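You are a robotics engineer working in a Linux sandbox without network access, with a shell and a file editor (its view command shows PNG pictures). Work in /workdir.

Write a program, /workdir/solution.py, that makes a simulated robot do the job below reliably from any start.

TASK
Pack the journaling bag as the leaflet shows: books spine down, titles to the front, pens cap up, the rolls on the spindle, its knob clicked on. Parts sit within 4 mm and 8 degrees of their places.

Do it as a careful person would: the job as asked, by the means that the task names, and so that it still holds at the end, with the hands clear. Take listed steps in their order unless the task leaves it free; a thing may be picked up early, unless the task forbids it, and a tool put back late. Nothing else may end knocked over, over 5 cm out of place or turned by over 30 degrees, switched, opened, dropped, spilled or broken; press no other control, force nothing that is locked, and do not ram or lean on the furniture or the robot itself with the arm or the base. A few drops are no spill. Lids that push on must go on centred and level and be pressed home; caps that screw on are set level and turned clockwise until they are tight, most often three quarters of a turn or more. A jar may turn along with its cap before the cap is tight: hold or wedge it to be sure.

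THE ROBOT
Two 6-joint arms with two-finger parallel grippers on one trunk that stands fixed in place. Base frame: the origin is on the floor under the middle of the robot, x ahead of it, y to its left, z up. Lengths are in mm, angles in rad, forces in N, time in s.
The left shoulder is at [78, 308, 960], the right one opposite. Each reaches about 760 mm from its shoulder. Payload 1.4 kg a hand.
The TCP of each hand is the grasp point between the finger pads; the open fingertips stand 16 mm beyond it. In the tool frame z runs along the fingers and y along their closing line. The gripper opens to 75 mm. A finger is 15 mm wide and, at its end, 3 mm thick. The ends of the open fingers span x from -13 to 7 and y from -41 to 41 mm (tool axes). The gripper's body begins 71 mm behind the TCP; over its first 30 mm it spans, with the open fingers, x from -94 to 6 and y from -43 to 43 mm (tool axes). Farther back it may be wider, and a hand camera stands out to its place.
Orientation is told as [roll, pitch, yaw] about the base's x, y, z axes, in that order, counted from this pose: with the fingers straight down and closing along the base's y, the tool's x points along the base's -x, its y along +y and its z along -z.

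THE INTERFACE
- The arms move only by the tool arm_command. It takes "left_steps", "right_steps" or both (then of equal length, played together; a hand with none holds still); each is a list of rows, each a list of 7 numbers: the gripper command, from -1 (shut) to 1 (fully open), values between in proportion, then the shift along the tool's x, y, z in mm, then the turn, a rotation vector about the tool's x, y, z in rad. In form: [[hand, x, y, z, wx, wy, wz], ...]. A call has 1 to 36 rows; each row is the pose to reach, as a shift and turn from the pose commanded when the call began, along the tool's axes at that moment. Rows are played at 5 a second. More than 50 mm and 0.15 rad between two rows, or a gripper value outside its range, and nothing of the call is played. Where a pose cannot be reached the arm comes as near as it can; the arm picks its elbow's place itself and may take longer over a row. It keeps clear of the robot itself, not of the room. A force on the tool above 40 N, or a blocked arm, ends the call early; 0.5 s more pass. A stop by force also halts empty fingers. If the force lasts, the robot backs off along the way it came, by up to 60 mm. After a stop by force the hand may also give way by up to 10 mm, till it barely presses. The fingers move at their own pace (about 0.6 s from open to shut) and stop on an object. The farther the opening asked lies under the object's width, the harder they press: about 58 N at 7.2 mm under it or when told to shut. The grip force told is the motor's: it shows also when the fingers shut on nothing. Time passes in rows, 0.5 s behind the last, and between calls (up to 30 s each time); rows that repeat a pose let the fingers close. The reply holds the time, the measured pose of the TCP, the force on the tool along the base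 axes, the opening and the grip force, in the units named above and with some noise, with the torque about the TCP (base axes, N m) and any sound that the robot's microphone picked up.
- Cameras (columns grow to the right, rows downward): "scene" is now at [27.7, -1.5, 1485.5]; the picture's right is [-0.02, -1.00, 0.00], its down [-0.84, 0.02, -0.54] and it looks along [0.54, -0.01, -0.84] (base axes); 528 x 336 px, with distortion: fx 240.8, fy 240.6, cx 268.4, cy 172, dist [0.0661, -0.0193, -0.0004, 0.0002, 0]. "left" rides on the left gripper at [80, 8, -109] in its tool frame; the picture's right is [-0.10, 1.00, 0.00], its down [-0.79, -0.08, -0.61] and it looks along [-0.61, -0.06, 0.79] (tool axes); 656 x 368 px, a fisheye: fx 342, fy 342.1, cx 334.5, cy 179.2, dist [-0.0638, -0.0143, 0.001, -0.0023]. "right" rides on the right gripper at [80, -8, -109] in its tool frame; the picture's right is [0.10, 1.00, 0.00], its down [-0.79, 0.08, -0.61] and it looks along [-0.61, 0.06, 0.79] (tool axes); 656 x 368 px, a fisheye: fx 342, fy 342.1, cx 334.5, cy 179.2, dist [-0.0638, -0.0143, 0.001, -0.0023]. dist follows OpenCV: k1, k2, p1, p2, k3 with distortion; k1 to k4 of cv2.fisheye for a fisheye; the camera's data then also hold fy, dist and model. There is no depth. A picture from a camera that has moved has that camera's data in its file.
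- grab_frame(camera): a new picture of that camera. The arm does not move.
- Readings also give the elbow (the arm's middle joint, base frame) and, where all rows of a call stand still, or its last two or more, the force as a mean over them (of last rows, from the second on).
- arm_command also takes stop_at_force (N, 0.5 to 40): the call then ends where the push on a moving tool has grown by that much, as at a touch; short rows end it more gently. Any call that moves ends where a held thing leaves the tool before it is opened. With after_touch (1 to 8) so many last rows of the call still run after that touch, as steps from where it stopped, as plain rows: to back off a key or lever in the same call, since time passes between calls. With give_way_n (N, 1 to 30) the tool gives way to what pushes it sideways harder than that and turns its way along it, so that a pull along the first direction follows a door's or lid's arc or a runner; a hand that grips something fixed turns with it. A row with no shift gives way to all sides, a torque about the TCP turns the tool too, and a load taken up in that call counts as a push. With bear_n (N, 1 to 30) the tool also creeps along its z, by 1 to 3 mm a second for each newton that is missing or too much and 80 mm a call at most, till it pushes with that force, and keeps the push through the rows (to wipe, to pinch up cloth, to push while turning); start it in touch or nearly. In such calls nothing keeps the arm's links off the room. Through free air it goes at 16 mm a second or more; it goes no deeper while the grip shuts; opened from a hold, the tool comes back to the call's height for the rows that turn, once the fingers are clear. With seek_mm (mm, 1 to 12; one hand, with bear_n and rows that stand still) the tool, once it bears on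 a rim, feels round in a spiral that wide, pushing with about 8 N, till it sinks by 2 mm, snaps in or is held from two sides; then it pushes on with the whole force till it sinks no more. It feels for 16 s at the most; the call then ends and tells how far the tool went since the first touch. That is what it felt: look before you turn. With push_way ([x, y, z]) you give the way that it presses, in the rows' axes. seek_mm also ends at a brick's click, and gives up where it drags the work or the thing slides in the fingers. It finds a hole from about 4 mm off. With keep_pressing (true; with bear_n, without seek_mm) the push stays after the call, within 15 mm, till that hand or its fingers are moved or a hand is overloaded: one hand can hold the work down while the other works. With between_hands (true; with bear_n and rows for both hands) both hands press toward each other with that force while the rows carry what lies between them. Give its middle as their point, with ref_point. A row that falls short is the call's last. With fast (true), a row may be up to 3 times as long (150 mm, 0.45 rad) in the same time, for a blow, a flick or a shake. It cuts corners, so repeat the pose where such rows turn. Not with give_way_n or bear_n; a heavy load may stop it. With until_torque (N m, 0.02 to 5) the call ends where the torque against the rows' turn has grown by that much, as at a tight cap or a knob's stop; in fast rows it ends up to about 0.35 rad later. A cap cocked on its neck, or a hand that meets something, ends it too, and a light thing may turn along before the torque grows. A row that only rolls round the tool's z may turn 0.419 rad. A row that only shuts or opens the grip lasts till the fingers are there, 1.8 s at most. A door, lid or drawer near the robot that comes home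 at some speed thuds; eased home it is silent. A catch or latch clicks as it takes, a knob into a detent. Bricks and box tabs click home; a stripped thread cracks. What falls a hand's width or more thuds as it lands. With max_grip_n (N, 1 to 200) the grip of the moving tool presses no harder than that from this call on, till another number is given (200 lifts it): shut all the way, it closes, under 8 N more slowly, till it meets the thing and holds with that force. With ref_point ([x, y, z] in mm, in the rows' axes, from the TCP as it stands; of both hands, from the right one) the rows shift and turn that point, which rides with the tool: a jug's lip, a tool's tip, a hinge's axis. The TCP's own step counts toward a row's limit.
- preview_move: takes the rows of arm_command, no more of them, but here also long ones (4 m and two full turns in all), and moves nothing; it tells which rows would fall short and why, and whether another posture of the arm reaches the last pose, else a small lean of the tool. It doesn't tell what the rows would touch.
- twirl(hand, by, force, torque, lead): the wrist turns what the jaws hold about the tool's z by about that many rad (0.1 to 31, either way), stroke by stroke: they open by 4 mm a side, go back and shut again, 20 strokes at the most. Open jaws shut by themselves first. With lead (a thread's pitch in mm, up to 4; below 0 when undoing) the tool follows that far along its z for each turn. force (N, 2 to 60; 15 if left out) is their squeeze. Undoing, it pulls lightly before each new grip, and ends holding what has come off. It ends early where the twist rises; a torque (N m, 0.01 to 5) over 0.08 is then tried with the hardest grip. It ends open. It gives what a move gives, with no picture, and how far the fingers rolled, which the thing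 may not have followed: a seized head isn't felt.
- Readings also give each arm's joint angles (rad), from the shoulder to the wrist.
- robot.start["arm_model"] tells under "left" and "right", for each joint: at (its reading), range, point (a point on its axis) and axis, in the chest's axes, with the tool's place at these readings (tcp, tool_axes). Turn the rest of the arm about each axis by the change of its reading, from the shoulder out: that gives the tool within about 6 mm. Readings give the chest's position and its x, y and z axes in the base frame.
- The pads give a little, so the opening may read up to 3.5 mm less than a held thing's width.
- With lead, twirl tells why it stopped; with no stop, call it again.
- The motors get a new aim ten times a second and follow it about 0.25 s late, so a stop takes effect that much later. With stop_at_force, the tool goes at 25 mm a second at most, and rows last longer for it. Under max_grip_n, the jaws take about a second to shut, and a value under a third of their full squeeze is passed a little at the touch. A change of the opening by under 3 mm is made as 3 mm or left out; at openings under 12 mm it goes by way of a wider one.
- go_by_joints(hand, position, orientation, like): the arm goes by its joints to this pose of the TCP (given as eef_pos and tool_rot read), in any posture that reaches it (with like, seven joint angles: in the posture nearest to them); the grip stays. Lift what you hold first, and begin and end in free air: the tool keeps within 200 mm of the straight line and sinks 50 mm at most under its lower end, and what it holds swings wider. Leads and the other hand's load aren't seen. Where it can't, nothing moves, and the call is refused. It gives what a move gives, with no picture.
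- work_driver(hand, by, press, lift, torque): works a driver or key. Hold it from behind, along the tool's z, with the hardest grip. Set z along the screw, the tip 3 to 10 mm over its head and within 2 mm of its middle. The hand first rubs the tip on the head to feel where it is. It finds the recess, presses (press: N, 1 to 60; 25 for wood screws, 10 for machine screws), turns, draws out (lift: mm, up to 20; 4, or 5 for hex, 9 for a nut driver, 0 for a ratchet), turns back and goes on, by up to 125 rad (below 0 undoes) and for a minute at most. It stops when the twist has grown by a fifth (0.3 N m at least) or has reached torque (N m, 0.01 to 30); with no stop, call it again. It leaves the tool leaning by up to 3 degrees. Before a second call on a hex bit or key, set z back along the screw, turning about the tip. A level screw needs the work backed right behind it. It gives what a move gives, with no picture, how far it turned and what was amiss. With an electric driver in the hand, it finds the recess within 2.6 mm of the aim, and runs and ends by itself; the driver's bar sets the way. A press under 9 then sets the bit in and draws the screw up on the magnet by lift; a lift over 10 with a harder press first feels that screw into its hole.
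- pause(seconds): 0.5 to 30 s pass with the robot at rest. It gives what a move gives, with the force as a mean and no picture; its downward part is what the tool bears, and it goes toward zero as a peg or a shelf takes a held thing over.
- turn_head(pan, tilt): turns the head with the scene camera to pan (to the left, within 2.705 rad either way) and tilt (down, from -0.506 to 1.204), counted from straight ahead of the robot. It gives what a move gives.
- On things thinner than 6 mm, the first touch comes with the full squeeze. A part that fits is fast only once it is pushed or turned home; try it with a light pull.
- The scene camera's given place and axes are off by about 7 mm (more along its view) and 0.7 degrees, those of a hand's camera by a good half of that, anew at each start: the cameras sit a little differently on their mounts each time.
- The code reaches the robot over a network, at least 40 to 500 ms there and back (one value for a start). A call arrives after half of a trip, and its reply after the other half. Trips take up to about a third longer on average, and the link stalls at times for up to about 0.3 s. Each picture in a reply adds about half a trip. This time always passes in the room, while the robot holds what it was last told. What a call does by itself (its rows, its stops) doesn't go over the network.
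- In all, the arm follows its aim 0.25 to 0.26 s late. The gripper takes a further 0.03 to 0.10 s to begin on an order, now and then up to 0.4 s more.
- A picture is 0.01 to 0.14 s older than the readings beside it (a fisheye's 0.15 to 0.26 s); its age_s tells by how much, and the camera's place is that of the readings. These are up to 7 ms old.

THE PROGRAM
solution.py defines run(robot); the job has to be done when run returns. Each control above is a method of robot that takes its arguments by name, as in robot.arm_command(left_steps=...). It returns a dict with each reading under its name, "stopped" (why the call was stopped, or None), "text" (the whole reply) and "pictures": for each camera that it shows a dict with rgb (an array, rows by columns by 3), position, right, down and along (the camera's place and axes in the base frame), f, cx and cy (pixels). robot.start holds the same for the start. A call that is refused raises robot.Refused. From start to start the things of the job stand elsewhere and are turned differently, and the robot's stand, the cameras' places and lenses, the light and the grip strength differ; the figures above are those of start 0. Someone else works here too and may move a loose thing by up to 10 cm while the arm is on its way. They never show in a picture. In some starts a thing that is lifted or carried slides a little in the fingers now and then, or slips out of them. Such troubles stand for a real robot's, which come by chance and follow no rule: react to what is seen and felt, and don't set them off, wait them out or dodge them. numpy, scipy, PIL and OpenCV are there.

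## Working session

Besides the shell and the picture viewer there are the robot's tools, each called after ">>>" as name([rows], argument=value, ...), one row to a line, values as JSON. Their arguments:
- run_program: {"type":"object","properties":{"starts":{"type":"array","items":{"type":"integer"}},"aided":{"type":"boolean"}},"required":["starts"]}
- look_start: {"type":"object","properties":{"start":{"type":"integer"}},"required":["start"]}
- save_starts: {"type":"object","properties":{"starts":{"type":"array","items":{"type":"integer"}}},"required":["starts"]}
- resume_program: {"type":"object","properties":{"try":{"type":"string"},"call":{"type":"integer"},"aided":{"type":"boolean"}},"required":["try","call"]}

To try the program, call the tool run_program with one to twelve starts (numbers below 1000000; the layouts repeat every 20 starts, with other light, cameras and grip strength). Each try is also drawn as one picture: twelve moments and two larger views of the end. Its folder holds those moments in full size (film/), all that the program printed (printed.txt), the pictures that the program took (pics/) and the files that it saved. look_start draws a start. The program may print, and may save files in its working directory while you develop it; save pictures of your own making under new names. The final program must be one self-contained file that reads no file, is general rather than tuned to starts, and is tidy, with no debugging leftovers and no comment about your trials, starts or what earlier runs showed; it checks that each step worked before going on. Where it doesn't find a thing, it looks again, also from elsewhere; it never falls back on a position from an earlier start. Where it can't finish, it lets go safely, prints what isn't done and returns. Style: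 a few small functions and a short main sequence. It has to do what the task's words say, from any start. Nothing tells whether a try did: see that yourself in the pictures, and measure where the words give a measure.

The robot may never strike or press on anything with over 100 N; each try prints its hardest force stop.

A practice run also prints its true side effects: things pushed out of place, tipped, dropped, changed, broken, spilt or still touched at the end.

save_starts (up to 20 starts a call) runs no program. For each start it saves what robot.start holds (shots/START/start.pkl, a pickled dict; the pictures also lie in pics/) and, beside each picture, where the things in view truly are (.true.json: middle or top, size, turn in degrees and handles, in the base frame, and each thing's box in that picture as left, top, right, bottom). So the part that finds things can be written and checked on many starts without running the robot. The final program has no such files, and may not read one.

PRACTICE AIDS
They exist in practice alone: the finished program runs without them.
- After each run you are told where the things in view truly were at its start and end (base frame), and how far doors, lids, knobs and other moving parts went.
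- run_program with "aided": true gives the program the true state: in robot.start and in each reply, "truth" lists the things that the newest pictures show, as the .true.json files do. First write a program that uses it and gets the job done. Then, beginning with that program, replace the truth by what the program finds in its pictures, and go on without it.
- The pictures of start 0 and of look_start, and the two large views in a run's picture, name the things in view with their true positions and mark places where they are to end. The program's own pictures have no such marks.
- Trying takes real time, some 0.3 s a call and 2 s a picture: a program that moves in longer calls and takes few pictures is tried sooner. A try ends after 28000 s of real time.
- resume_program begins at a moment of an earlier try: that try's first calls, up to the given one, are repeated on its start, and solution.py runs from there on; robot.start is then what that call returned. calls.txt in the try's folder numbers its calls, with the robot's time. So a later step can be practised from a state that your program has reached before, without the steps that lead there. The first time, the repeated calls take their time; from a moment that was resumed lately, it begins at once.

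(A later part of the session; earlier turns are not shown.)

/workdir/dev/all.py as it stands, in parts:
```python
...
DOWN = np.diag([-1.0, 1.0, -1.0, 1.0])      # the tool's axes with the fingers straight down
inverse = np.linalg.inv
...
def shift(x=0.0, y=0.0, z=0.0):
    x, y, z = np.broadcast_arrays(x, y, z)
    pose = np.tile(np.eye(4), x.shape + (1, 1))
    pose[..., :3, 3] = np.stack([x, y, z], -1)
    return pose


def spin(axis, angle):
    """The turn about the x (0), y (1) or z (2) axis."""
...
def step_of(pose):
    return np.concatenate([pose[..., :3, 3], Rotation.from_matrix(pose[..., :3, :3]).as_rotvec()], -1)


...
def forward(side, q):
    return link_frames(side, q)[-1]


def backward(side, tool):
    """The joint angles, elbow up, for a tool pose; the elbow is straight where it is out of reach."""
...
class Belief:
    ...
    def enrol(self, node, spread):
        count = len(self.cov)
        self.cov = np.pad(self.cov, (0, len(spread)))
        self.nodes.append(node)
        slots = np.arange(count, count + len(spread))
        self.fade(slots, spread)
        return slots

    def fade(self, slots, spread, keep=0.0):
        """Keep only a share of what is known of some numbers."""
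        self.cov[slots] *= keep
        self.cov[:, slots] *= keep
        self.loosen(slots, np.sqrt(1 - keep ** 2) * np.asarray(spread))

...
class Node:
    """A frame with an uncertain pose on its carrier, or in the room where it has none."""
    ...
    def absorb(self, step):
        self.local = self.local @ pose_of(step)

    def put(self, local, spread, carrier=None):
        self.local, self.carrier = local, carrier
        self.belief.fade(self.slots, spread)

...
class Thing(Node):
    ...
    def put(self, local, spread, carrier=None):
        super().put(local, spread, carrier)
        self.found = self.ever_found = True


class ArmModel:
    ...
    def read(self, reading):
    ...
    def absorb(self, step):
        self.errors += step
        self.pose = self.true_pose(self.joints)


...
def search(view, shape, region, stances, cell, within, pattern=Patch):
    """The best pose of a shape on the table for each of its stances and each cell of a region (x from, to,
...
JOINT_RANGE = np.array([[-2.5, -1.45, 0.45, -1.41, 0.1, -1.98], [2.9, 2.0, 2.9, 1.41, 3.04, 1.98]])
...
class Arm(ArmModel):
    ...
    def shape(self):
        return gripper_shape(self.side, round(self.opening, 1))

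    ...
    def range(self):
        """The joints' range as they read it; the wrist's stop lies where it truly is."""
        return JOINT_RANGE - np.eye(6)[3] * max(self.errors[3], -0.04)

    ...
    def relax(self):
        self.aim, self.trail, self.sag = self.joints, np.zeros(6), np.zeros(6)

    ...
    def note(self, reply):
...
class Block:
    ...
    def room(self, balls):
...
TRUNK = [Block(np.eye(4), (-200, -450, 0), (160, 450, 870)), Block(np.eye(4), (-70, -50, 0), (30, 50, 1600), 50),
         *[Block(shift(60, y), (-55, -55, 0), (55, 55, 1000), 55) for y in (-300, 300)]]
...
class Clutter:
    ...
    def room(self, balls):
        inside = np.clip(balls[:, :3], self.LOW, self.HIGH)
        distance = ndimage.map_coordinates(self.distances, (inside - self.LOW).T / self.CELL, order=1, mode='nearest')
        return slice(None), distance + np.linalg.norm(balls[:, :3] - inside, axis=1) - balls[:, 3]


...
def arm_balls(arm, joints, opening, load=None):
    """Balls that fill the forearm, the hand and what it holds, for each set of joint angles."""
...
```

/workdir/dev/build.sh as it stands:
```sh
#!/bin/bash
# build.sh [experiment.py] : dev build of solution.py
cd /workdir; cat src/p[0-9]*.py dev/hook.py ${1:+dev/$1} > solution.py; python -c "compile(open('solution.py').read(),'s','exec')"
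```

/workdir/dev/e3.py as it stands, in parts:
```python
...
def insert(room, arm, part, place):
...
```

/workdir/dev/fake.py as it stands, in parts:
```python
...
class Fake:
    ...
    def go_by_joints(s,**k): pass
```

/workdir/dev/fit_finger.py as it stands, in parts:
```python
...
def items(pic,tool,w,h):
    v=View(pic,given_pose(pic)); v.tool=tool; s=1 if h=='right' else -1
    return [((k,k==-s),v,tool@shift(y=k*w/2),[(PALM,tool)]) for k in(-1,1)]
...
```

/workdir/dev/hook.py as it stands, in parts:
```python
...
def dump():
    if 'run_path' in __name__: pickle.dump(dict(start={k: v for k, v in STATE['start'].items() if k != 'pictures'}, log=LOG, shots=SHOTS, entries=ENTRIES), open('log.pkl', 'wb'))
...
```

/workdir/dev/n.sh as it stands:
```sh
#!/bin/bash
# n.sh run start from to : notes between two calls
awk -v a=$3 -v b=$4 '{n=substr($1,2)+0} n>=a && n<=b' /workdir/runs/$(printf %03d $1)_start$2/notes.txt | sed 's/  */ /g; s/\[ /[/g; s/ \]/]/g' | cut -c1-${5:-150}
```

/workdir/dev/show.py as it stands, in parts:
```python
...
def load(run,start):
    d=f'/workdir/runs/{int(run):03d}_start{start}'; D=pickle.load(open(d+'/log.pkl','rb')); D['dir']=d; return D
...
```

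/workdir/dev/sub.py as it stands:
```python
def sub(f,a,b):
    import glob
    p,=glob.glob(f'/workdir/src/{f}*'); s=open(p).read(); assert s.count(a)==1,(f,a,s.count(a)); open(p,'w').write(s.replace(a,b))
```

```bash
cd /workdir; dev/n.sh 20 61 0 75 130; head -50 runs/020_start61/calls.txt | cut -c1-100 | tail -42
```

```text
[9] look l bag:0.55/2769/13.6 rack:0.26/348/18.9
[12] look l bag:0.59/2514/5.6 block:0.59/306/1.4 leafle:0.56/96/2.2
[15] look l rack:0.28/543/16.8
[18] look l bag:0.57/2758/4.8 rack:0.28>0.33/81/3.9 block:0.48/178/0.5 leafle:0.56/118/0.8
[21] look l bag:0.15>0.19/1634/16.5 rack:0.17>0.52/321/0.2
[23] look l bag:0.17/338/13.9 rack:0.46/589/2.0
[25] look l bag:0.13>0.22/3523/15.1 rack:0.57/287/0.9 block:0.54/219/1.4 leafle:0.73/74/0.4
[27] look l 
[29] look l rack:0.53/617/1.6
[33] look r bag:0.44/3022/51.7 block:0.10>0.12/295/2.3
[35] look r bag:0.44/2956/3.2 rack:0.07>0.26/104/8.2
[38] look r block:0.07>0.10/1021/18.4 leafle:0.70/248/10.7
[40] look r bag:0.44/3177/2.1 rack:0.09>0.14/233/8.1
[42] look r bag:0.48/1938/9.2 rack:0.07>0.17/108/16.9 block:0.03/118/5.4
[44] look r bag:0.56/1745/4.5 block:0.08>0.10/944/10.5
[46] look r bag:0.43/733/2.8 block:0.09>0.14/574/20.2 leafle:0.10/407/4.3
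[48] look r bag:0.45/133/3.4 block:0.06>0.09/625/17.9 leafle:0.03>0.33/285/12.4
[48] appraise 15 40 0.44 [500.1 -359.7]
[51] look r block:0.08>0.16/226/15.1 leafle:0.09>0.26/474/13.7
[51] appraise 1 40 0.53 [498.3 -357.4]
[51] appraise 15 33 0.45 [437.8 -383.1]
[53] look r bag:0.34/668/3.1 block:0.08/741/0.3 leafle:0.08>0.26/787/28.6 correc:0.46/212/1.8
[53] appraise 1 33 0.45 [438.8 -382.7]
[53] appraise 15 33 0.33 [352.4 -109.2]
[53] appraise 15 33 0.31 [384.9 -128.6]
[53] appraise 15 33 0.28 [423.3 -196.9]
[55] look r bag:0.08>0.10/1201/18.9 rack:0.11>0.18/168/6.4 block:0.07>0.10/606/9.5 correc:0.58/97/1.5 ink pa:0.45/125/2.4
[55] appraise 1 33 0.25 [344.1 -100.1]
[56] TEXT heard: thud, thud
[57] look r bag:0.09>0.12/1302/19.6 rack:0.08>0.15/138/9.7 block:0.12/447/0.8 leafle:0.20>0.35/490/9.5 ink pa:0.50/110/2.5
[59] look r bag:0.09/1327/19.6 block:0.11/465/14.5
[61] look r bag:0.09>0.10/1813/21.3 rack:0.13>0.24/131/3.8 block:0.07>0.08/944/8.5 leafle:0.17>0.70/111/16.8 correc:0.54/126/2.0 i
[61] appraise 15 22 0.59 [544.3 378.5]
[61] appraise 15 22 0.36 [630.4 414.]
[61] appraise 15 22 0.25 [455.2 392.7]
[61] appraise 15 22 0.49 [455.3 392.6]
[61] appraise 15 22 0.38 [630.9 413.9]
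[61] appraise 15 22 0.49 [630.2 414.4]
[61] retrace 15 0.53 [502.6 468.]
[61] appraise 15 22 0.40 [502.5 466.8]
[61] retrace 15 0.33 [366.7 -100.7]
[61] retrace 15 0.28 [392.6 -144.5]
[61] retrace 15 0.33 [568.9 -173.6]
[61] retrace 15 0.28 [462.6 -382.7]
[61] retrace 15 0.25 [405.9 -368.9]
[61] retrace 15 0.26 [519.9 -366.4]
[61] retrace 15 0.36 [661.2 -324.4]
[61] retrace 15 0.27 [443.8 -485.1]
[61] retrace 15 0.26 [803.7 -371.3]
[61] found teal roll [544.3 378.5] 6.0
[61] found cream roll [455.3 392.6] 9.0
[61] found black roll [630.2 414.4] -19.0
[61] found knob [502.6 468.] 0.0
[61] found correction roller [497.1 -358.2] 46.0
[61] MISSING peg stamp [0. 0.] 0.0
[61] found ink pad [439.8 -381.6] -6.0
[61] ===== ticket album
[61] PLAN ticket album left 1.5 w10 [-27.4 0. 73.4] [0.4 -0. -0.9] bag [-45. -0.8]
[64] look l bag:0.12>0.15/748/7.5 rack:0.51/428/1.8 block:0.14/64/0.5 ticket:0.38>0.44/854/3.1
[66] look l bag:0.16/203/0.4 rack:0.49/785/0.9 ticket:0.44/990/1.4
[69] look l bag:0.14>0.19/436/13.1 rack:0.52/423/0.4 ticket:0.47/1040/1.4
[69] taken 9.4 [0.9 0. 0.6 0.3 0.9 0.1]
[69] insertion cost 0.2 gap 0
[71] look l bag:0.07>0.09/2451/7.3 block:0.10>0.15/124/15.4 ticket:0.45/975/1.4
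[71] MISHAP the bag is not where it was
[72] slide 80 [-8.3 2. 67.8] [1.1 -0.8 -0.8]
9 33.7 s grab_frame
10 39.6 s arm_command
11 44.2 s arm_command
12 44.2 s grab_frame
13 49.7 s arm_command
14 54.5 s arm_command
15 54.6 s grab_frame
16 60.6 s arm_command
17 65.8 s arm_command
18 65.8 s grab_frame
19 71.5 s arm_command
20 76.2 s arm_command
21 76.3 s grab_frame
22 85.0 s arm_command
23 85.0 s grab_frame
24 89.2 s arm_command
25 89.3 s grab_frame
26 97.8 s arm_command
27 97.9 s grab_frame
28 101.8 s arm_command
29 101.8 s grab_frame
30 106.4 s arm_command
31 111.5 s arm_command
32 111.5 s grab_frame
33 111.8 s grab_frame
34 120.3 s arm_command
35 120.3 s grab_frame
36 125.4 s arm_command
37 129.8 s arm_command
38 129.8 s grab_frame
39 138.4 s arm_command
40 138.4 s grab_frame
41 141.9 s arm_command
42 142.0 s grab_frame
43 146.3 s arm_command
44 146.4 s grab_frame
45 153.0 s arm_command
46 153.0 s grab_frame
47 158.5 s arm_command
48 158.6 s grab_frame
49 193.4 s arm_command
50 197.9 s arm_command
```

```bash
cd /workdir; for f in runs/020_start6[02-9]/notes.txt runs/019_start5[013-68]/notes.txt; do grep -B1 "not where it was" $f | grep -v "^--" | python -c "
import sys,re
L=sys.stdin.read().split('\n')
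for a,b in zip(L,L[1:]):
    m=re.search(r'the (.*) is not where',b)
    if m:
        k=m[1][:6]; x=re.search(re.escape(k)+r':(\S+)',a); print('$f'[5:16],b.split()[0],m[1],x[1] if x else 'none', '|', ' '.join(a.split()[1:])[:110])
"; done | cut -c1-190 | head -70
```

```text
020_start60 [191] black roll 0.02>0.05/694/11.8 | look l rack:0.49/64/0.5 black :0.02>0.05/694/11.8 knob:0.44/187/2.7
020_start60 [385] knob 0.26/427/3.2 | look l rack:0.72/1648/0.6 knob:0.26/427/3.2
020_start63 [259] ink pad 0.60/47/0.2 | look r bag:0.44>0.48/346/2.6 block:0.35/252/1.1 ink pa:0.60/47/0.2 leafle:0.65/411/2.1
020_start63 [345] bag 0.21>0.34/657/8.3 | look r bag:0.21>0.34/657/8.3 rack:0.10>0.59/658/3.1 red pe:0.38>0.43/297/2.7
020_start63 [459] bag 0.29/1216/0.6 | look r bag:0.29/1216/0.6 rack:0.42>0.47/214/0.8 block:0.57/668/1.0 blue p:0.47/326/2.8 leafle:0.55/458/0.7
020_start64 [143] teal roll 0.02>0.04/615/12.1 | look l bag:0.43>0.60/298/7.8 rack:0.41/1392/4.1 teal r:0.02>0.04/615/12.1 leafle:0.34/109/0.2 cream :0.21/404/
020_start65 [232] black roll 0.00/0/0.0 | look l black :0.00/0/0.0
020_start67 [53] ticket album 0.24>0.34/767/10.0 | look r rack:0.21>0.26/167/16.7 ticket:0.24>0.34/767/10.0 cream :0.55/303/2.8 black :0.38/136/1.9
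020_start67 [116] bag 0.15>0.18/1386/7.4 | look l bag:0.15>0.18/1386/7.4 sketch:0.31>0.34/605/9.4 correc:0.08>0.33/203/18.6 peg st:0.19>0.31/119/11.8
020_start67 [243] knob 0.28>0.35/135/1.9 | look r rack:0.43/1024/2.1 knob:0.28>0.35/135/1.9
020_start69 [208] knob 0.26>0.29/257/2.9 | look l rack:0.51/315/1.4 knob:0.26>0.29/257/2.9
019_start50 [140] teal roll 0.07>0.08/557/7.9 | look r bag:0.49/1186/1.5 rack:0.42>0.45/1782/1.9 teal r:0.07>0.08/557/7.9 leafle:0.54/275/0.4 cream :0.44>0.49
019_start51 [351] bag 0.29/1761/2.5 | look r bag:0.29/1761/2.5 rack:0.54/234/1.2 block:0.50/500/0.5 orange:0.53/297/0.8 leafle:0.68/249/0.8
019_start51 [360] bag 0.29/1775/2.4 | look r bag:0.29/1775/2.4 rack:0.52/217/1.9 block:0.50/483/0.3 orange:0.48>0.52/303/0.9 leafle:0.72/241/0.8
019_start51 [390] bag 0.27/1810/2.8 | look r bag:0.27/1810/2.8 rack:0.47/243/3.3 block:0.51/468/2.6 orange:0.56/296/0.8 leafle:0.70/242/0.8
019_start51 [399] bag 0.27/1759/1.7 | look r bag:0.27/1759/1.7 rack:0.51/200/1.3 block:0.51/466/0.4 orange:0.53/304/0.9 leafle:0.70/238/0.9
019_start51 [444] bag 0.29/1276/1.5 | look r bag:0.29/1276/1.5 block:0.49/733/0.6 blue p:0.47/344/2.1 leafle:0.64/467/1.0
019_start53 [394] ruler 0.26/208/2.6 | look r bag:0.49/954/1.5 block:0.53/576/0.3 ruler:0.26/208/2.6
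019_start54 [197] bag 0.15>0.32/888/5.6 | look l bag:0.15>0.32/888/5.6 block:0.56/315/3.9 knob:0.40/228/0.9 leafle:0.43/535/0.5 peg st:0.37/68/1.2
019_start54 [252] correction roller 0.00/0/0.0 | look r bag:0.58/423/1.4 block:0.48/64/0.4 correc:0.00/0/0.0 leafle:0.49/60/0.4
019_start54 [329] ink pad 0.00/0/0.0 | look r ink pa:0.00/0/0.0 leafle:0.44>0.50/174/6.6
019_start54 [338] ink pad 0.00/0/0.0 | look r bag:0.36/92/4.0 ink pa:0.00/0/0.0 leafle:0.47>0.53/193/9.0
019_start54 [347] ink pad 0.00/0/0.0 | look r bag:0.37/94/1.5 ink pa:0.00/0/0.0 leafle:0.47>0.51/193/7.0
019_start54 [384] ruler 0.21>0.45/165/1.8 | look r bag:0.47/1118/1.1 rack:0.56/106/0.4 block:0.51/459/0.3 ruler:0.21>0.45/165/1.8
019_start55 [58] bag 0.06/1866/9.5 | look l bag:0.06/1866/9.5 rack:0.42/306/1.3 block:0.53/91/2.4 ticket:0.47/1154/2.9 peg st:0.36/210/3.0
019_start55 [205] knob 0.29/214/1.4 | look l knob:0.29/214/1.4
019_start55 [250] correction roller 0.00/0/0.0 | look r bag:0.46/254/2.9 block:0.54/367/0.9 correc:0.00/0/0.0 leafle:0.51/357/2.6 peg st:0.47/160/1.4
019_start58 [417] bag 0.31/1325/0.4 | look r bag:0.31/1325/0.4 rack:0.43/332/0.6 orange:0.49/228/1.4
019_start58 [509] bag 0.30/1208/1.7 | look r bag:0.30/1208/1.7 rack:0.38/134/0.8 block:0.53/265/0.6 green :0.35/198/0.5
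019_start58 [518] bag 0.29/1155/1.2 | look r bag:0.29/1155/1.2 rack:0.39/113/1.5 block:0.53/269/0.4 green :0.40/214/0.3
019_start58 [548] bag 0.30/1051/0.8 | look r bag:0.30/1051/0.8 rack:0.52/99/0.6 green :0.42/222/0.8
019_start58 [557] bag 0.29/1172/1.2 | look r bag:0.29/1172/1.2 rack:0.42/109/1.2 block:0.53/274/0.3 green :0.37>0.41/247/0.8
```

```bash
cd /workdir; awk '/===== travel/{p=1} /===== teal/{p=0} p' runs/020_start65/notes.txt | sed 's/  */ /g; s/\[ /[/g; s/ \]/]/g' | cut -c1-130 | grep -v "look" | head -70; echo; awk '/===== peg/{p=1} /===== ink/{p=0} p' runs/020_start60/notes.txt | sed 's/  */ /g; s/\[ /[/g; s/ \]/]/g' | cut -c1-120 | head -60
```

```text
[112] ===== travel journal
[112] PLAN travel journal left 2.8 w16 [-2.1 -0. 113.7] [0.3 0. -1.] bag [-45. 57.3]
[119] taken 15.6 [3.6 -0. 3.2 0. -0.7 -0.3]
[119] insertion cost 2.3 gap 16
[125] hover [-0. 0.] [0. -0.] xyz [-1. 0.5 8.3] deg [0.5 0.1 0.3] F [0.8 -0.8 -1.4]
[126] push [-0. 0. -2. 1. 0. 0. -5.] xyz [-1.1 0.2 -2.7] deg [0.2 0.5 -0.1] F [-0.8 0.7 3.7]
[128] push [0. 0. -2. 1. 3. 0.2 -5.] xyz [7. -1. -5.] deg [0.1 -0.5 -0.5] F [-1.6 3. 1.9]
[129] push [0. 0. -9. 0. 0. 0. -4.] xyz [5. -0.2 -4.6] deg [0.6 -0.5 -0.4] F [2.7 -3.2 4.1]
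[129] ENTER travel journal False (0.18, 4.5, 5.0, 3.0, 0.0, 1.0)
[130] slide 12 [-0.6 -3. 13.3] [-3.1 1.2 -3.]
[135] hover [-0. 0.] [0. -0.] xyz [-2.6 0.6 8.1] deg [0.3 2.5 -0.1] F [2.1 -4.3 -1.]
[136] push [-0. 0. -2. 1. 0. 0. -3.] xyz [-1.9 -1.4 -1.8] deg [0. 0.8 -0.1] F [0.5 -3.8 5.2]
[138] push [0. 0. -2. 1. 0.8 0.3 -3.] xyz [-0.9 -0.3 -1.4] deg [0.1 0.5 -0.1] F [-0.4 0.5 3.1]
[139] push [0. 0. -9. 0. 0. 0. -4.] xyz [-1.5 0.3 -2.4] deg [0.4 0.5 0.1] F [1.9 -3. 8.4]
[139] ENTER travel journal False (0.14, 4.5, 3.0, 0.9, 0.45, 0.0)
[140] slide 12.599456025112431 [-2. -0.4 10.6] [-0.2 -1.2 -3.1]
[142] hover [-0. -0.] [0. 0.] xyz [-2.4 -2.6 10.5] deg [-0.1 1.2 -0.1] F [-2.3 -0.9 -2.1]
[143] push [-0. -0. -2. 1. 0. 0. -3.] xyz [-2.1 -1.9 -1.3] deg [-0. 0.6 0.] F [-0.6 -1.6 4.1]
[145] push [0. 0. -2. 1. 0.7 0.6 -3.] xyz [-0.4 -1.1 -1.1] deg [-0. 0.3 0.] F [-0.3 -1.6 5.]
[146] push [0. 0. -9. 0. 0. 0. -4.] xyz [-0.5 -0.5 -2.2] deg [0.1 0.3 0.6] F [1.2 -3.9 7.7]
[146] ENTER travel journal False (0.14, 3.0, 3.0, 0.9, 0.45, 1.0)
[147] slide 12.8065442820714 [-2.2 -1.2 12.8] [-1.4 0.3 -3.5]
[150] hover [-1.3 -1.3] [0.3 2.6] xyz [-2.1 -1.7 6.6] deg [-2.5 1.3 0.] F [-1.6 -0.2 -1.7]
[151] push [-1.3 -1.3 -2. 1. 0. 0. -1.5] xyz [-1.9 -0.8 -0.6] deg [-2.3 0.4 0.] F [0. -2.8 2.7]
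[152] push [0. 0. -2. 1. 0.4 0.2 -1.5] xyz [-0.8 -0.5 -0.6] deg [-2.6 0.4 -0.] F [-0.9 0.3 0.5]
[153] push [0. 0. -9. 0. 0. 0. -4.] xyz [-4. 1.3 -1.5] deg [0.4 0.3 0.5] F [1.3 -1.3 7.8]
[153] ENTER travel journal False (0.1, 3.0, 1.5, 0.45, 0.0, 1.0)
[154] slide 13.524098630068238 [-0.5 2.5 14.4] [-2.9 0.7 -3.7]
[159] hover [0. -0.] [-0. 0.] xyz [-2.9 -1.4 8.4] deg [-0.2 0.5 0.] F [3. -2.6 -1.4]
[160] push [0. -0. -2. 1. 0. 0. -3.] xyz [-3.9 -1.2 -1.7] deg [-0. 0.6 0.3] F [-2.5 -0.5 4.]
[162] push [0. 0. -2. 1. 1.6 0.8 -3.] xyz [0.1 -1. -1.5] deg [-0.1 0.1 0.4] F [0.1 -0.6 5.1]
[163] push [0. 0. -9. 0. 0. 0. -4.] xyz [0.2 0.8 -3.7] deg [0.3 0. 0.9] F [0.7 -2.9 6.6]
[163] ENTER travel journal False (0.18, 4.5, 3.0, 1.8, 1.05, 0.0)
[164] slide 12 [-1. -1.6 18.7] [-3.3 1.6 -3.8]
[168] hover [2. -2.] [-0.3 2.6] xyz [-2.7 0.9 11.5] deg [-1.5 1.5 0.2] F [-3.5 0.7 -2.8]
[169] push [2. -2. -2. 1. 0. 0. -1.5] xyz [-2.6 -1.2 -0.7] deg [-2.5 0.5 -0.1] F [2.9 -3.1 4.]
[170] push [0. 0. -2. 1. -1. 1. -1.5] xyz [-3.7 0.7 -1.1] deg [-2.4 0.6 0.] F [-2.7 -2.8 1.6]
[171] push [0. 0. -9. 0. 0. 0. -4.] xyz [-0.8 1.1 -4.6] deg [-0. 0. 0.6] F [1.1 -2.4 7.3]
[171] ENTER travel journal False (0.1, 4.5, 1.5, 1.35, 0.0, 0.0)
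[172] slide 12 [-1.1 0.6 17.8] [-3.5 0.4 -3.1]
[172] MISHAP the travel journal does not go in
[173] slide 80 [-8.4 11. 74.2] [1.5 -1.1 -1.3]
[178] insertion cost 2.9 gap 16
[185] hover [0. -0.] [-0. 0.] xyz [-1.6 -1.8 9.9] deg [-0.4 0. 0.3] F [2.3 -1. -0.8]
[186] push [0. -0. -2. 1. 0. 0. -1.5] xyz [0.3 0.2 -1.5] deg [0.2 -0.3 -0.] F [0.4 -0.5 0.]
[188] push [0. 0. -2. 1. -0.4 -1.3 -1.5] xyz [1. -1.9 -2.3] deg [-0.1 -0.1 -0.2] F [-1.3 1. -0.2]
[189] push [0. 0. -9. 0. 0. 0. -4.] xyz [1.6 0. -18.6] deg [-0.2 0.1 -0.5] F [0.1 -0.8 -1.1]
[189] ENTER travel journal True (0.18, 3.0, 1.5, 1.35, 0.22, 0.0)
[190] slide -24 [0.4 -1.3 -23.8] [1.3 -1.6 -2.1]
[190] SINK travel journal True xyz [2.6 0.4 -23.7] deg [0. -0.6 -0.3] F [1.3 -1.6 -2.1]
[193] PACKED travel journal [0.1 1. -0.2] [0.8 -0.]

[459] ===== peg stamp
[459] PLAN peg stamp right 3.0 w18 [0. -1. 54.5] [0. 0.1 -1.] bag [22. -53.8]
[461] look r block:0.49/767/2.3 peg st:0.56/320/1.2 leafle:0.90/121/0.0
[463] look r block:0.48/711/2.1 peg st:0.38>0.42/392/0.5
[466] look r block:0.51/705/1.2 peg st:0.46/391/0.6
[469] look r block:0.50/833/1.1 peg st:0.45/370/2.0 ink pa:0.33>0.51/120/2.4
[469] taken 17.1 [-1.1 -0.1 3.5 -0.2 1.8 0.]
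[469] insertion cost 2.0 gap 0
[471] look r bag:0.55/2466/1.8 rack:0.66/887/0.6 block:0.60/584/0.8 peg st:0.47/363/0.6
[473] look r bag:0.55/2815/1.2 rack:0.67/704/0.7 block:0.55/520/0.5 peg st:0.54/324/0.3
[473] hover [3.2 3.2] [-5.7 -5.7] xyz [5.8 3.3 4.] deg [-2.1 -8.3 1.] F [-0.8 0.4 0.2]
[474] push [3.2 3.2 -2. 1. 0. 0. -3.] xyz [3.3 2.6 -1.7] deg [-0.9 -7.6 0.3] F [0. 0.2 4.]
[475] push [0. 0. -2. 1. -0.6 -0.6 -3.] xyz [0.9 1.3 -2.2] deg [-0.5 -7.8 0.3] F [-2.3 -0.9 2.9]
[476] push [0. 0. -9. 0. 0. 0. -4.] xyz [1.4 1.2 -3.3] deg [-2. -1.5 -0.7] F [3.3 0.3 9.3]
[476] ENTER peg stamp False (0.1, 4.5, 3.0, 0.9, 1.05, 0.0)
[477] slide 12 [-3.7 1. 13.] [3.4 1.3 -0.1]
[479] look r bag:0.57/2815/0.8 rack:0.63/775/0.4 block:0.56/651/0.3 peg st:0.52/353/1.0
[479] hover [-2.1 2.1] [10.6 -10.6] xyz [-2. 1.9 10.5] deg [-5.7 5.1 -1.2] F [0.8 0. -0.5]
[480] push [-2.1 2.1 -2. 1. 0. 0. -3.] xyz [-1.2 1.4 -2.2] deg [-4.1 6.3 -1.] F [0.4 -0.5 6.2]
[481] push [0. 0. -2. 1. 0.6 -0.6 -3.] xyz [0.4 1.6 -2.3] deg [-5.8 5.5 -1.2] F [-1.2 -1. 4.9]
[482] push [0. 0. -9. 0. 0. 0. -4.] xyz [-0.2 0.9 -3.9] deg [-1.8 0. 0.3] F [-4.1 -1.5 5.]
[482] ENTER peg stamp False (0.18, 3.0, 3.0, 0.9, 0.45, 0.0)
[483] slide 12 [-3.8 -0.2 14.4] [-2. 0.3 -1.]
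[485] look r bag:0.54/2768/1.0 rack:0.67/661/0.6 block:0.55/592/0.5 peg st:0.53/346/0.7
[485] hover [3.2 3.2] [-8. -8.] xyz [2.4 3. 8.4] deg [-1.5 -10.3 0.5] F [3.1 0. -0.2]
[486] push [3.2 3.2 -2. 1. 0. 0. -1.5] xyz [3.3 3.3 -2.3] deg [0.2 -10.4 0.8] F [-3.2 -0.4 0.5]
[487] push [0. 0. -2. 1. -0.6 -0.6 -1.5] xyz [0.3 -0. -2.2] deg [0.2 -10.4 0.9] F [0.2 1.1 2.6]
[488] push [0. 0. -9. 0. 0. 0. -4.] xyz [0.7 0.9 -4.1] deg [-1.4 -1.2 -0.2] F [-4.2 -1.5 4.6]
[488] ENTER peg stamp False (0.14, 4.5, 1.5, 0.9, 0.52, 1.0)
[489] slide 12 [-5.2 -0.2 10.9] [4. 0.7 -0.4]
[492] look r bag:0.56/2694/1.9 rack:0.67/670/0.6 block:0.55/533/0.7 peg st:0.53/342/0.7
[492] hover [3.2 3.2] [-8. -8.] xyz [3.5 5.6 7.8] deg [-1.1 -10.8 0.9] F [0.4 0.2 0.1]
[493] push [3.2 3.2 -2. 1. 0. 0. -1.5] xyz [3.9 1.5 -1.4] deg [-0.1 -10.5 1.] F [1.3 0.9 3.2]
[494] push [0. 0. -2. 1. -1.2 -0.6 -1.5] xyz [1. 0.4 -1.4] deg [-1.2 -11. 0.9] F [0.7 0.8 4.6]
[495] push [0. 0. -9. 0. 0. 0. -4.] xyz [1.6 1.2 -3.5] deg [-2.1 -1.7 -0.3] F [0.8 -1.2 8.7]
[495] ENTER peg stamp False (0.14, 4.5, 1.5, 1.35, 0.22, 1.0)
[496] slide 12 [-4.6 0.6 9.6] [0.9 0.7 -1.5]
[499] look r bag:0.56/2699/1.1 rack:0.67/621/0.8 block:0.54/568/0.8 peg st:0.56/352/0.5
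[499] hover [3.2 3.2] [-10.6 -10.6] xyz [3.7 6.2 7.2] deg [0.2 -13.6 1.4] F [0.4 0.6 1.2]
[500] push [3.2 3.2 -2. 1. 0. 0. -1.5] xyz [4.3 5.8 -1.6] deg [0.5 -14.6 1.] F [0.7 -1. 5.3]
[501] push [0. 0. -2. 1. -0.8 -1.1 -1.5] xyz [1.6 3.7 -1.8] deg [0.6 -14.4 1.2] F [-2.4 0.4 2.]
[502] push [0. 0. -9. 0. 0. 0. -4.] xyz [1.7 4.2 -4.] deg [-0.7 -1.5 -0.4] F [-2.6 -0.2 7.1]
[502] ENTER peg stamp False (0.18, 4.5, 1.5, 1.35, 0.52, 1.0)
[503] slide 12 [-6.4 0. 8.7] [3.4 1.4 0.]
[506] look r bag:0.54/2790/0.7 rack:0.67/720/0.5 block:0.57/546/0.7 peg st:0.54/359/0.6
[506] hover [2.1 2.1] [-5.7 -5.7] xyz [2.9 4.9 7.9] deg [-1.9 -7.9 0.7] F [0.1 -0.1 0.2]
[507] push [2.1 2.1 -2. 1. 0. 0. -1.5] xyz [2.5 -0.4 -1.6] deg [-1.2 -8.1 0.7] F [1.7 0.6 1.8]
[508] push [0. 0. -2. 1. -1.3 -0.1 -1.5] xyz [-2.4 -1. -3.8] deg [-0.7 -7.4 0.7] F [-2.2 1.1 1.5]
[509] push [0. 0. -9. 0. 0. 0. -4.] xyz [0.2 -2.6 -20.4] deg [-1.7 -0.8 -0.] F [-0.1 -0.1 -0.3]
[509] ENTER peg stamp True (0.1, 3.0, 1.5, 1.35, 0.0, 1.0)
[510] slide -27 [-0.2 0.5 -22.6] [-2.5 -1.6 0.9]
[510] SINK peg stamp True xyz [1.1 -0.2 -22.6] deg [-0.5 -0.7 -0.1] F [-2.5 -1.6 0.9]
[513] look r bag:0.55/2868/0.9 rack:0.65/834/0.7 block:0.61/569/0.4 peg st:0.60/311/1.1
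[513] PACKED peg stamp [-1. 0. 0.] [-0.8 0.5]
```

```bash
cd /workdir/dev; export OMP_NUM_THREADS=1 OPENBLAS_NUM_THREADS=1; cat s61.py; python s61.py 20 | head -70
```

```text
from lib import *
import collections
E=[]
for run in sys.argv[1:]:
  for f in sorted(glob.glob(f'/workdir/runs/{int(run):03d}_start*/log.pkl')):
    for e in pickle.load(open(f,'rb'))['entries']:
        if 'ok' in e and 'steps' in e: e['start']=int(f.split('start')[1].split('/')[0]); E.append(e)
if __name__=='__main__':
  by=collections.defaultdict(list)
  for e in E: by[e['name']].append(e)
  for n,L in by.items():
    d=collections.defaultdict(str)
    for e in L: d[e['start']]+=('+' if e['ok'] else '-' if len(e['steps'])>1 else 'h') if e['carrier']=='bag' else ('p' if e['ok'] else 'x')
    print(f'{n:18}',f"{sum(e['ok'] for e in L)}/{len(L)}",' '.join(f'{k}:{v}' for k,v in d.items()))
  for title,L in (('pens',[e for e in E if e['name'] in PENS]),('others',[e for e in E if e['name'] not in (*PENS,*ROLLS,'knob','ruler') and len(e['steps'])>1]),('knob',by['knob']),('ruler',by['ruler'])):
    print(title,len(L))
    for k,nm,f in ((0,'lean',None),(1,'back',None),(2,'bear',None),(3,'L/D',1),(4,'W/D',1),(5,'steer',None)):
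        d=collections.defaultdict(list)
        for e in L: d[round(e['P'][k]/(e['P'][2] if f else 1),2 if k!=4 else 1)].append(e['ok'])
        print('  ',nm,' '.join(f'{v}: {sum(o)}/{len(o)}' for v,o in sorted(d.items())))
ticket album       10/10 60:+ 62:+ 63:+ 64:+ 65:+ 66:+ 67:+ 68:+ 69:++
pocket diary       9/9 60:+ 62:+ 63:+ 64:+ 65:+ 66:+ 67:+ 68:+ 69:+
sketchbook         9/10 60:+ 62:+ 63:+ 64:+ 65:+ 66:+ 67:+ 68:+ 69:-+
travel journal     9/15 60:+ 62:+ 63:+ 64:+ 65:------+ 66:+ 67:+ 68:+ 69:+
teal roll          9/10 60:+ 62:h+ 63:+ 64:+ 65:+ 66:+ 67:+ 68:+ 69:+
cream roll         14/14 60:+ 62:++++++ 63:+ 64:+ 65:+ 66:+ 67:+ 68:+ 69:+
black roll         8/8 60:+ 62:+ 63:+ 65:+ 66:+ 67:+ 68:+ 69:+
knob               12/18 60:-+ 62:+ 63:+ 65:-+ 66:+ 67:---+++++ 68:+ 69:-+
eraser             7/7 60:+ 62:+ 63:+ 65:+ 66:+ 67:+ 69:+
correction roller  6/10 60:+ 62:+ 63:+ 65:hh-h+ 66:+ 69:+
peg stamp          7/15 60:-----+ 62:-+ 63:+ 65:+ 66:-+ 67:+ 69:-+
ink pad            7/11 60:+ 62:-+ 63:+ 65:+ 66:-+ 67:-+ 69:-+
paste stick        7/7 60:+ 62:+ 63:+ 65:+ 66:+ 67:+ 69:+
ruler              10/47 62:++ 63:++ 65:hhhhhhhhhhhhhxxxxxxxxxxxxxxxxxxxxxxxx 66:++ 67:++ 69:++
red pen            20/27 62:--+++ 63:+++ 66:+++++ 67:+++----++ 69:+++-+
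orange pen         18/21 62:+-+++ 63:+++++ 66:++-+-+ 69:+++++
green pen          17/23 62:-+++-+ 63:+++++ 66:+++--+ 69:+-++-+
blue pen           20/20 62:+++++ 63:+++++ 66:+++++ 69:+++++
purple pen         9/10 62:+++-+ 63:+++++
pens 101
   lean 0.1: 25/34 0.14: 32/35 0.18: 27/32
   back 3.0: 31/32 4.5: 29/35 6.0: 24/34
   bear 1.5: 24/27 3.0: 27/29 5.0: 33/45
   L/D 0.3: 22/33 0.6: 35/40 0.9: 27/28
   W/D 0.0: 30/36 0.1: 25/32 0.3: 22/26 0.4: 7/7
   steer 0.0: 42/47 1.0: 42/54
others 91
   lean 0.1: 27/32 0.14: 22/30 0.18: 22/29
   back 3.0: 34/41 4.5: 37/50
   bear 1.5: 22/29 3.0: 22/30 5.0: 27/32
   L/D 0.3: 23/33 0.6: 24/30 0.9: 24/28
   W/D 0.0: 21/28 0.1: 26/32 0.3: 18/22 0.4: 6/9
   steer 0.0: 40/49 1.0: 31/42
knob 18
   lean 0.1: 2/4 0.14: 7/8 0.18: 3/6
   back 3.0: 3/8 4.5: 9/10
   bear 1.5: 3/4 3.0: 2/5 5.0: 7/9
   L/D 0.3: 4/8 0.6: 4/6 0.9: 4/4
   W/D 0.0: 2/6 0.1: 3/3 0.3: 5/6 0.4: 2/3
   steer 0.0: 6/11 1.0: 6/7
ruler 47
   lean 0.1: 3/11 0.14: 2/16 0.18: 5/20
   back 3.0: 5/29 4.5: 5/18
   bear 1.5: 2/11 3.0: 3/17 5.0: 5/19
   L/D 0.3: 2/17 0.6: 4/10 0.9: 4/20
   W/D 0.0: 3/13 0.1: 3/17 0.3: 2/8 0.4: 2/9
   steer 0.0: 5/24 1.0: 5/23
```

```bash
cd /workdir; cat > dev/e9.py <<'E'

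def experiment(robot):
    out = []
    for name, side in (('right', 1), ('left', -1)):
        reading = shift(*robot.start[name + '_eef_pos']); reading[:3, :3] = Rotation.from_euler('xyz', robot.start[name + '_tool_rot']).as_matrix(); here = reading @ DOWN
        rng = np.random.default_rng(side + 5)
        for k in range(45):
            y, z, yaw, tilt = -side * rng.uniform(-150, 400), rng.uniform(775, 900), rng.uniform(-2.9, 2.9), rng.uniform(-0.6, 0.6)
            poses = np.array([shift(380, y, 950) @ spin(2, yaw) @ spin(1, tilt) @ DOWN] + [shift(x, y, z) @ spin(2, yaw) @ spin(1, tilt) @ DOWN for x in np.arange(380, 170, -6.)])
            q = backward(side, poses); ok = np.minimum(q - JOINT_RANGE[0], JOINT_RANGE[1] - q).min(1) > 0
            n = np.argmin(np.r_[ok, False])
            if n < 15: continue
            steps = np.c_[np.ones(n), step_of(inverse(here) @ poses[:n])]
            try: r = robot.preview_move(**{name + '_steps': steps.tolist()}); out.append((side, q[:n], r['text']))
            except robot.Refused as e: out.append((side, q[:n], 'REFUSED ' + str(e)))
    pickle.dump(out, open('probe.pkl', 'wb')); print(len(out), out[0][2][:600])
E
dev/build.sh e9.py
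```

```text
(no output)
```

>>> run_program(starts=[5])

```text
start 5: the program ran to its end; ended at 2 s after 30 calls; force stops 0; side effects: none; picture: runs/021_start5/film.png
truly, at the start (base frame, mm): journaling bag middle [384.0, -46.0, 805.0], turned -90.0 degrees; ticket album middle [270.0, 216.0, 796.0], turned -85.0 degrees; pocket diary middle [308.0, 220.0, 802.0], turned -85.0 degrees; sketchbook middle [346.0, 224.0, 808.0], turned -85.0 degrees; travel journal middle [383.0, 227.0, 816.0], turned -85.0 degrees; felt pen middle [373.0, -295.0, 823.0], turned -90.0 degrees; felt pen middle [419.0, -243.0, 823.0], turned -90.0 degrees; felt pen middle [327.0, -347.0, 823.0], turned -90.0 degrees; felt pen middle [419.0, -295.0, 823.0], turned -90.0 degrees; felt pen middle [373.0, -347.0, 823.0], turned -90.0 degrees; short ruler middle [376.0, -243.0, 831.0], turned -90.0 degrees; paste stick middle [327.0, -295.0, 810.0], turned -90.0 degrees; sleeved eraser middle [281.0, -243.0, 798.0], turned -90.0 degrees; correction roller middle [279.0, -183.0, 786.0], turned -117.0 degrees; peg stamp middle [256.0, -391.0, 780.0], turned -157.0 degrees; small ink pad middle [505.0, -248.0, 777.0], turned 136.0 degrees
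truly, at the end (base frame, mm): journaling bag middle [384.0, -46.0, 805.0], turned -90.0 degrees; ticket album middle [270.0, 216.0, 796.0], turned -85.0 degrees; pocket diary middle [308.0, 220.0, 802.0], turned -85.0 degrees; sketchbook middle [346.0, 224.0, 808.0], turned -85.0 degrees; travel journal middle [383.0, 227.0, 816.0], turned -85.0 degrees; felt pen middle [373.0, -295.0, 823.0], turned -90.0 degrees; felt pen middle [419.0, -243.0, 823.0], turned -90.0 degrees; felt pen middle [327.0, -347.0, 823.0], turned -90.0 degrees; felt pen middle [419.0, -295.0, 823.0], turned -90.0 degrees; felt pen middle [373.0, -347.0, 823.0], turned -90.0 degrees; short ruler middle [376.0, -243.0, 831.0], turned -90.0 degrees; paste stick middle [327.0, -295.0, 810.0], turned -90.0 degrees; sleeved eraser middle [281.0, -243.0, 798.0], turned -90.0 degrees; correction roller middle [279.0, -183.0, 786.0], turned -117.0 degrees; peg stamp middle [256.0, -391.0, 780.0], turned -157.0 degrees; small ink pad middle [505.0, -248.0, 777.0], turned 136.0 degrees
30 right hand would fall short: row 31, 32, 33, 34, 35, 36 (row 31: the arm would meet the robot's body; short by 6.0 mm and 0.0 rad; no clear posture reaches the last pose from here)
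end real 19s cpu 1s rss 89 {'preview_move': 19}
```

```bash
cd /workdir/dev; export OMP_NUM_THREADS=1 OPENBLAS_NUM_THREADS=1; cat > s70.py <<'E'
from lib import *
import re,types
for side,q,text in pickle.load(open('/workdir/runs/021_start5/probe.pkl','rb')):
    arm=types.SimpleNamespace(side=side,true_pose=lambda j:forward(side,j))
    m=re.search(r'\(row (\d+): ([^;]*); short by (\S+)',text)
    B=arm_balls(arm,q,75); i=int(m[1])-1 if m else len(q)-1
    rooms=np.full((len(TRUNK),B.shape[1]),40.)
    for k,t in enumerate(TRUNK): near,left=t.room(B[i]); rooms[k,near]=left
    k,b=np.unravel_index(rooms.argmin(),rooms.shape)
    print(side,len(q),m and (m[1],m[2][-14:],m[3]),forward(side,q[i])[:3,3].round(),'box',k,'room',rooms.min().round(),B[i,b].round(),b-B.shape[1])
E
python s70.py
```

```text
1 36 ('31', "e robot's body", '6.0') [ 206. -146.  818.] box 0 room -2.0 [ 168. -181.  868.   10.] -22
1 36 ('32', "e robot's body", '5.0') [ 200. -393.  854.] box 0 room -4.0 [ 161. -374.  871.    5.] -46
1 36 ('28', "e robot's body", '3.0') [ 224. -313.  786.] box 0 room 5.0 [ 175. -327.  837.   10.] -22
1 36 ('1', ' the other arm', '45.0') [380. -80. 950.] box 0 room 40.0 [412. -56. 935.   2.] -97
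1 24 None [ 248. -210.  849.] box 0 room 32.0 [ 196. -246.  889.    8.] -35
1 36 ('35', "e robot's body", '8.0') [ 182. -393.  889.] box 0 room 2.0 [ 143. -387.  874.    2.] -93
1 36 ('31', "e robot's body", '5.0') [ 206. -328.  854.] box 2 room -2.0 [ 138. -292.  971.   26.] -6
1 27 None [230.  41. 847.] box 0 room 28.0 [194.  12. 871.   6.] -41
1 36 ('36', "e robot's body", '6.0') [ 176. -248.  876.] box 0 room -10.0 [ 146. -274.  861.    2.] -90
1 36 ('29', "e robot's body", '3.0') [ 218. -375.  825.] box 0 room -5.0 [ 163. -395.  871.    8.] -35
1 36 ('31', "e robot's body", '8.0') [ 206. -239.  831.] box 0 room -8.0 [ 163. -288.  867.   10.] -23
1 36 ('29', "e robot's body", '7.0') [ 218. -371.  819.] box 0 room -4.0 [ 166. -360.  868.   10.] -18
1 36 ('34', "e robot's body", '6.0') [ 188. -288.  887.] box 0 room 1.0 [ 151. -301.  872.    2.] -90
1 34 ('32', "e robot's body", '5.0') [ 200. -157.  871.] box 0 room -4.0 [ 159. -173.  867.    3.] -73
1 36 ('35', "e robot's body", '5.0') [ 182. -343.  876.] box 0 room -3.0 [ 159. -311.  865.    2.] -82
1 36 ('1', ' the other arm', '45.0') [ 380. -137.  950.] box 0 room 40.0 [ 411. -113.  935.    2.] -97
-1 20 None [272. 383. 891.] box 0 room 40.0 [233. 391. 876.   2.] -97
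-1 36 None [176. 238. 893.] box 0 room 6.0 [145. 262. 878.   2.] -90
-1 36 ('1', ' the shoulder)', '220.0') [380. 367. 950.] box 0 room 40.0 [341. 360. 935.   2.] -97
-1 36 None [176. 120. 859.] box 0 room 1.0 [163.  79. 875.   5.] -51
-1 36 ('32', "e robot's body", '6.0') [200. 231. 871.] box 0 room -5.0 [158. 227. 868.   2.] -81
-1 36 ('28', "e robot's body", '3.0') [224. 336. 823.] box 0 room -1.0 [169. 323. 868.  10.] -18
-1 36 ('31', "e robot's body", '7.0') [206. 353. 842.] box 0 room -7.0 [158. 362. 866.   5.] -50
-1 36 ('14', ' the other arm', '6.0') [308.  19. 876.] box 0 room 40.0 [273.  39. 862.   2.] -97
-1 24 None [248. 332. 890.] box 0 room 40.0 [209. 319. 880.   2.] -97
-1 36 ('32', "e robot's body", '8.0') [200. 283. 853.] box 0 room -5.0 [158. 253. 870.   5.] -55
-1 36 ('30', "e robot's body", '7.0') [212. 115. 789.] box 0 room 1.0 [172. 146. 839.  10.] -18
-1 36 ('33', "e robot's body", '7.0') [194. 349. 877.] box 0 room -7.0 [154. 344. 865.   2.] -85
-1 16 None [296. 275. 822.] box 0 room 40.0 [334. 290. 813.   2.] -97
-1 36 ('32', "e robot's body", '4.0') [200. 359. 862.] box 0 room 1.0 [165. 337. 871.   4.] -61
```

```bash
cd /workdir/dev; cp -r ../src /tmp/src_021; cat > /tmp/ed1.py <<'E'
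import sys; sys.path.insert(0,'/workdir/dev')
from sub import sub
# ---- p4
sub('p4','''        self.errors = np.zeros(len(self.SPREAD))
        self.errors[16] = -0.0027
        self.slots = belief.enrol(self, self.SPREAD)
''','''        self.errors, self.slots = self.USUAL.copy(), belief.enrol(self, self.SPREAD)
''')
sub('p4','''0.002, WANDER]
''','''0.002, WANDER]
    USUAL = np.r_[[0] * 16, -0.0027, [0] * 6]
''')
# ---- p6
sub('p6','''WIDE_OPEN = 75.0
''','''STRETCH = np.array([0, -0.5, 1, -0.5, 0, 0])         # with a straight elbow, the joints move the tool least this way
CAMERA_SPREAD = np.array([2, 2, 4, 0.005, 0.005, 0.005])
WIDE_OPEN = 75.0
''')
sub('p6','''        self.camera = Node(belief, self.mount, [2, 2, 4, 0.005, 0.005, 0.005], self)
        self.asked = WIDE_OPEN
        self.relax()
        robot.go_by_joints(hand=name, position=robot.start[name + '_eef_pos'], orientation=robot.start[name + '_tool_rot'],
                           like=robot.start[name + '_joint angles'])       # makes the command known
''','''        self.camera = Node(belief, self.mount, CAMERA_SPREAD, self)
        self.asked, self.astray = WIDE_OPEN, True
        self.sync()
''')
sub('p6','''    def unload(self):
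''','''    def sync(self):
        """Set the robot's command, which rows count from, to where the arm is."""
        self.relax()
        position, orientation, like = [self.reply[f'{self.name}_{key}'] for key in ('eef_pos', 'tool_rot', 'joint angles')]
        with contextlib.suppress(self.robot.Refused):
            self.note(self.robot.go_by_joints(hand=self.name, position=position, orientation=orientation, like=like))
            self.astray, self.trail = False, self.aim - self.joints

    def forget(self):
        self.absorb(self.USUAL - self.errors)
        self.belief.fade(self.slots, self.SPREAD)
        self.camera.put(self.mount, CAMERA_SPREAD, self)

    def unload(self):
''')
sub('p6','''            self.aim = rows[-1]
            if self.reply['stopped']:
                self.relax()
                return False
        return True
''','''            self.aim, stopped, short = rows[-1], self.reply['stopped'], 'out of reach' in self.reply['text']
            self.astray |= short
            if stopped:
                self.relax()
            elif self.astray:
                self.sync()
            if stopped or short:
                return False
        return True
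''')
sub('p6','''            lag = self.aim - self.joints
            self.trail = np.where''','''            idle = STRETCH * np.exp(-(2 * self.joints[2] - 0.5) ** 2) / (STRETCH @ STRETCH)
            lag = self.aim - self.joints - idle * ((self.meant - self.joints) @ STRETCH)
            self.trail = np.where''')
# ---- p7
sub('p7','(160, 450, 870)','(178, 450, 882)')
E
python /tmp/ed1.py; grep -n "gripper_width" ../runs/020_start65/*.txt | head -2; python - <<'E'
import pickle
D=pickle.load(open('/workdir/runs/020_start65/log.pkl','rb'))
for e in D['log'][:2]: print(e[0],e[1]); print(e[2]['text'])
print({k:v for k,v in D['start'].items() if 'left' in k and k!='text'})
E
```

```text
go_by_joints {'hand': 'left', 'position': [300.0, 143.0, 988.4], 'orientation': [-0.009, 0.005, -0.003], 'like': [0.499, 0.201, 0.0, 1.573, 1.37, 1.56, 0.496]}
time_s: 0.9
left_eef_pos: [300.0, 143.1, 988.4]
left_tool_rot: [-0.009, 0.005, -0.003]
left_force: [0.0, 0.0, 0.2]
left_wrist_torque: [0.0, 0.03, 0.0]
left_gripper_width: 75.0
left_finger_force: 0.0
left_joint angles: [0.499, 0.201, 0.0, 1.573, 1.368, 1.56, 0.496]
left_elbow: [124.1, 265.1, 1219.1]
right_eef_pos: [310.6, -119.5, 988.5]
right_tool_rot: [0.011, 0.002, 0.003]
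right_force: [-0.6, 0.0, 0.2]
right_wrist_torque: [0.0, 0.03, -0.02]
right_gripper_width: 75.0
right_finger_force: 0.1
right_joint angles: [0.546, 0.279, 0.0, 1.471, 1.388, 1.562, 0.541]
right_elbow: [138.9, -252.0, 1214.0]
chest position: [-0.2, -0.1, 960.0]
chest axes: [[1.0, 0.0, 0.0], [0.0, 1.0, 0.0], [0.0, 0.0, 1.0]]
head pan, tilt: [-0.068, 1.108]
go_by_joints {'hand': 'right', 'position': [310.5, -119.5, 988.5], 'orientation': [0.009, 0.002, 0.003], 'like': [0.546, 0.279, 0.0, 1.471, 1.388, 1.562, 0.541]}
time_s: 2.0
left_eef_pos: [300.0, 143.1, 988.4]
left_tool_rot: [-0.009, 0.005, -0.003]
left_force: [1.2, -1.2, -0.2]
left_wrist_torque: [0.0, 0.02, 0.01]
left_gripper_width: 75.0
left_finger_force: 0.1
left_joint angles: [0.499, 0.201, 0.0, 1.573, 1.368, 1.56, 0.496]
left_elbow: [124.1, 265.1, 1219.1]
right_eef_pos: [310.6, -119.5, 988.5]
right_tool_rot: [0.011, 0.002, 0.003]
right_force: [0.7, -0.6, -0.4]
right_wrist_torque: [0.03, 0.01, -0.02]
right_gripper_width: 75.0
right_finger_force: 0.0
right_joint angles: [0.546, 0.279, 0.0, 1.471, 1.388, 1.562, 0.541]
right_elbow: [138.9, -252.0, 1214.0]
chest position: [-0.2, -0.1, 960.0]
chest axes: [[1.0, 0.0, 0.0], [0.0, 1.0, 0.0], [0.0, 0.0, 1.0]]
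head pan, tilt: [-0.068, 1.108]
{'left_eef_pos': [300.0, 143.0, 988.4], 'left_tool_rot': [-0.009, 0.005, -0.003], 'left_force': [-0.4, 0.7, -0.5], 'left_wrist_torque': [-0.01, 0.01, 0.01], 'left_gripper_width': 75.0, 'left_finger_force': 0.1, 'left_joint angles': [0.499, 0.201, 0.0, 1.573, 1.37, 1.56, 0.496], 'left_elbow': [124.1, 265.1, 1219.1]}
```

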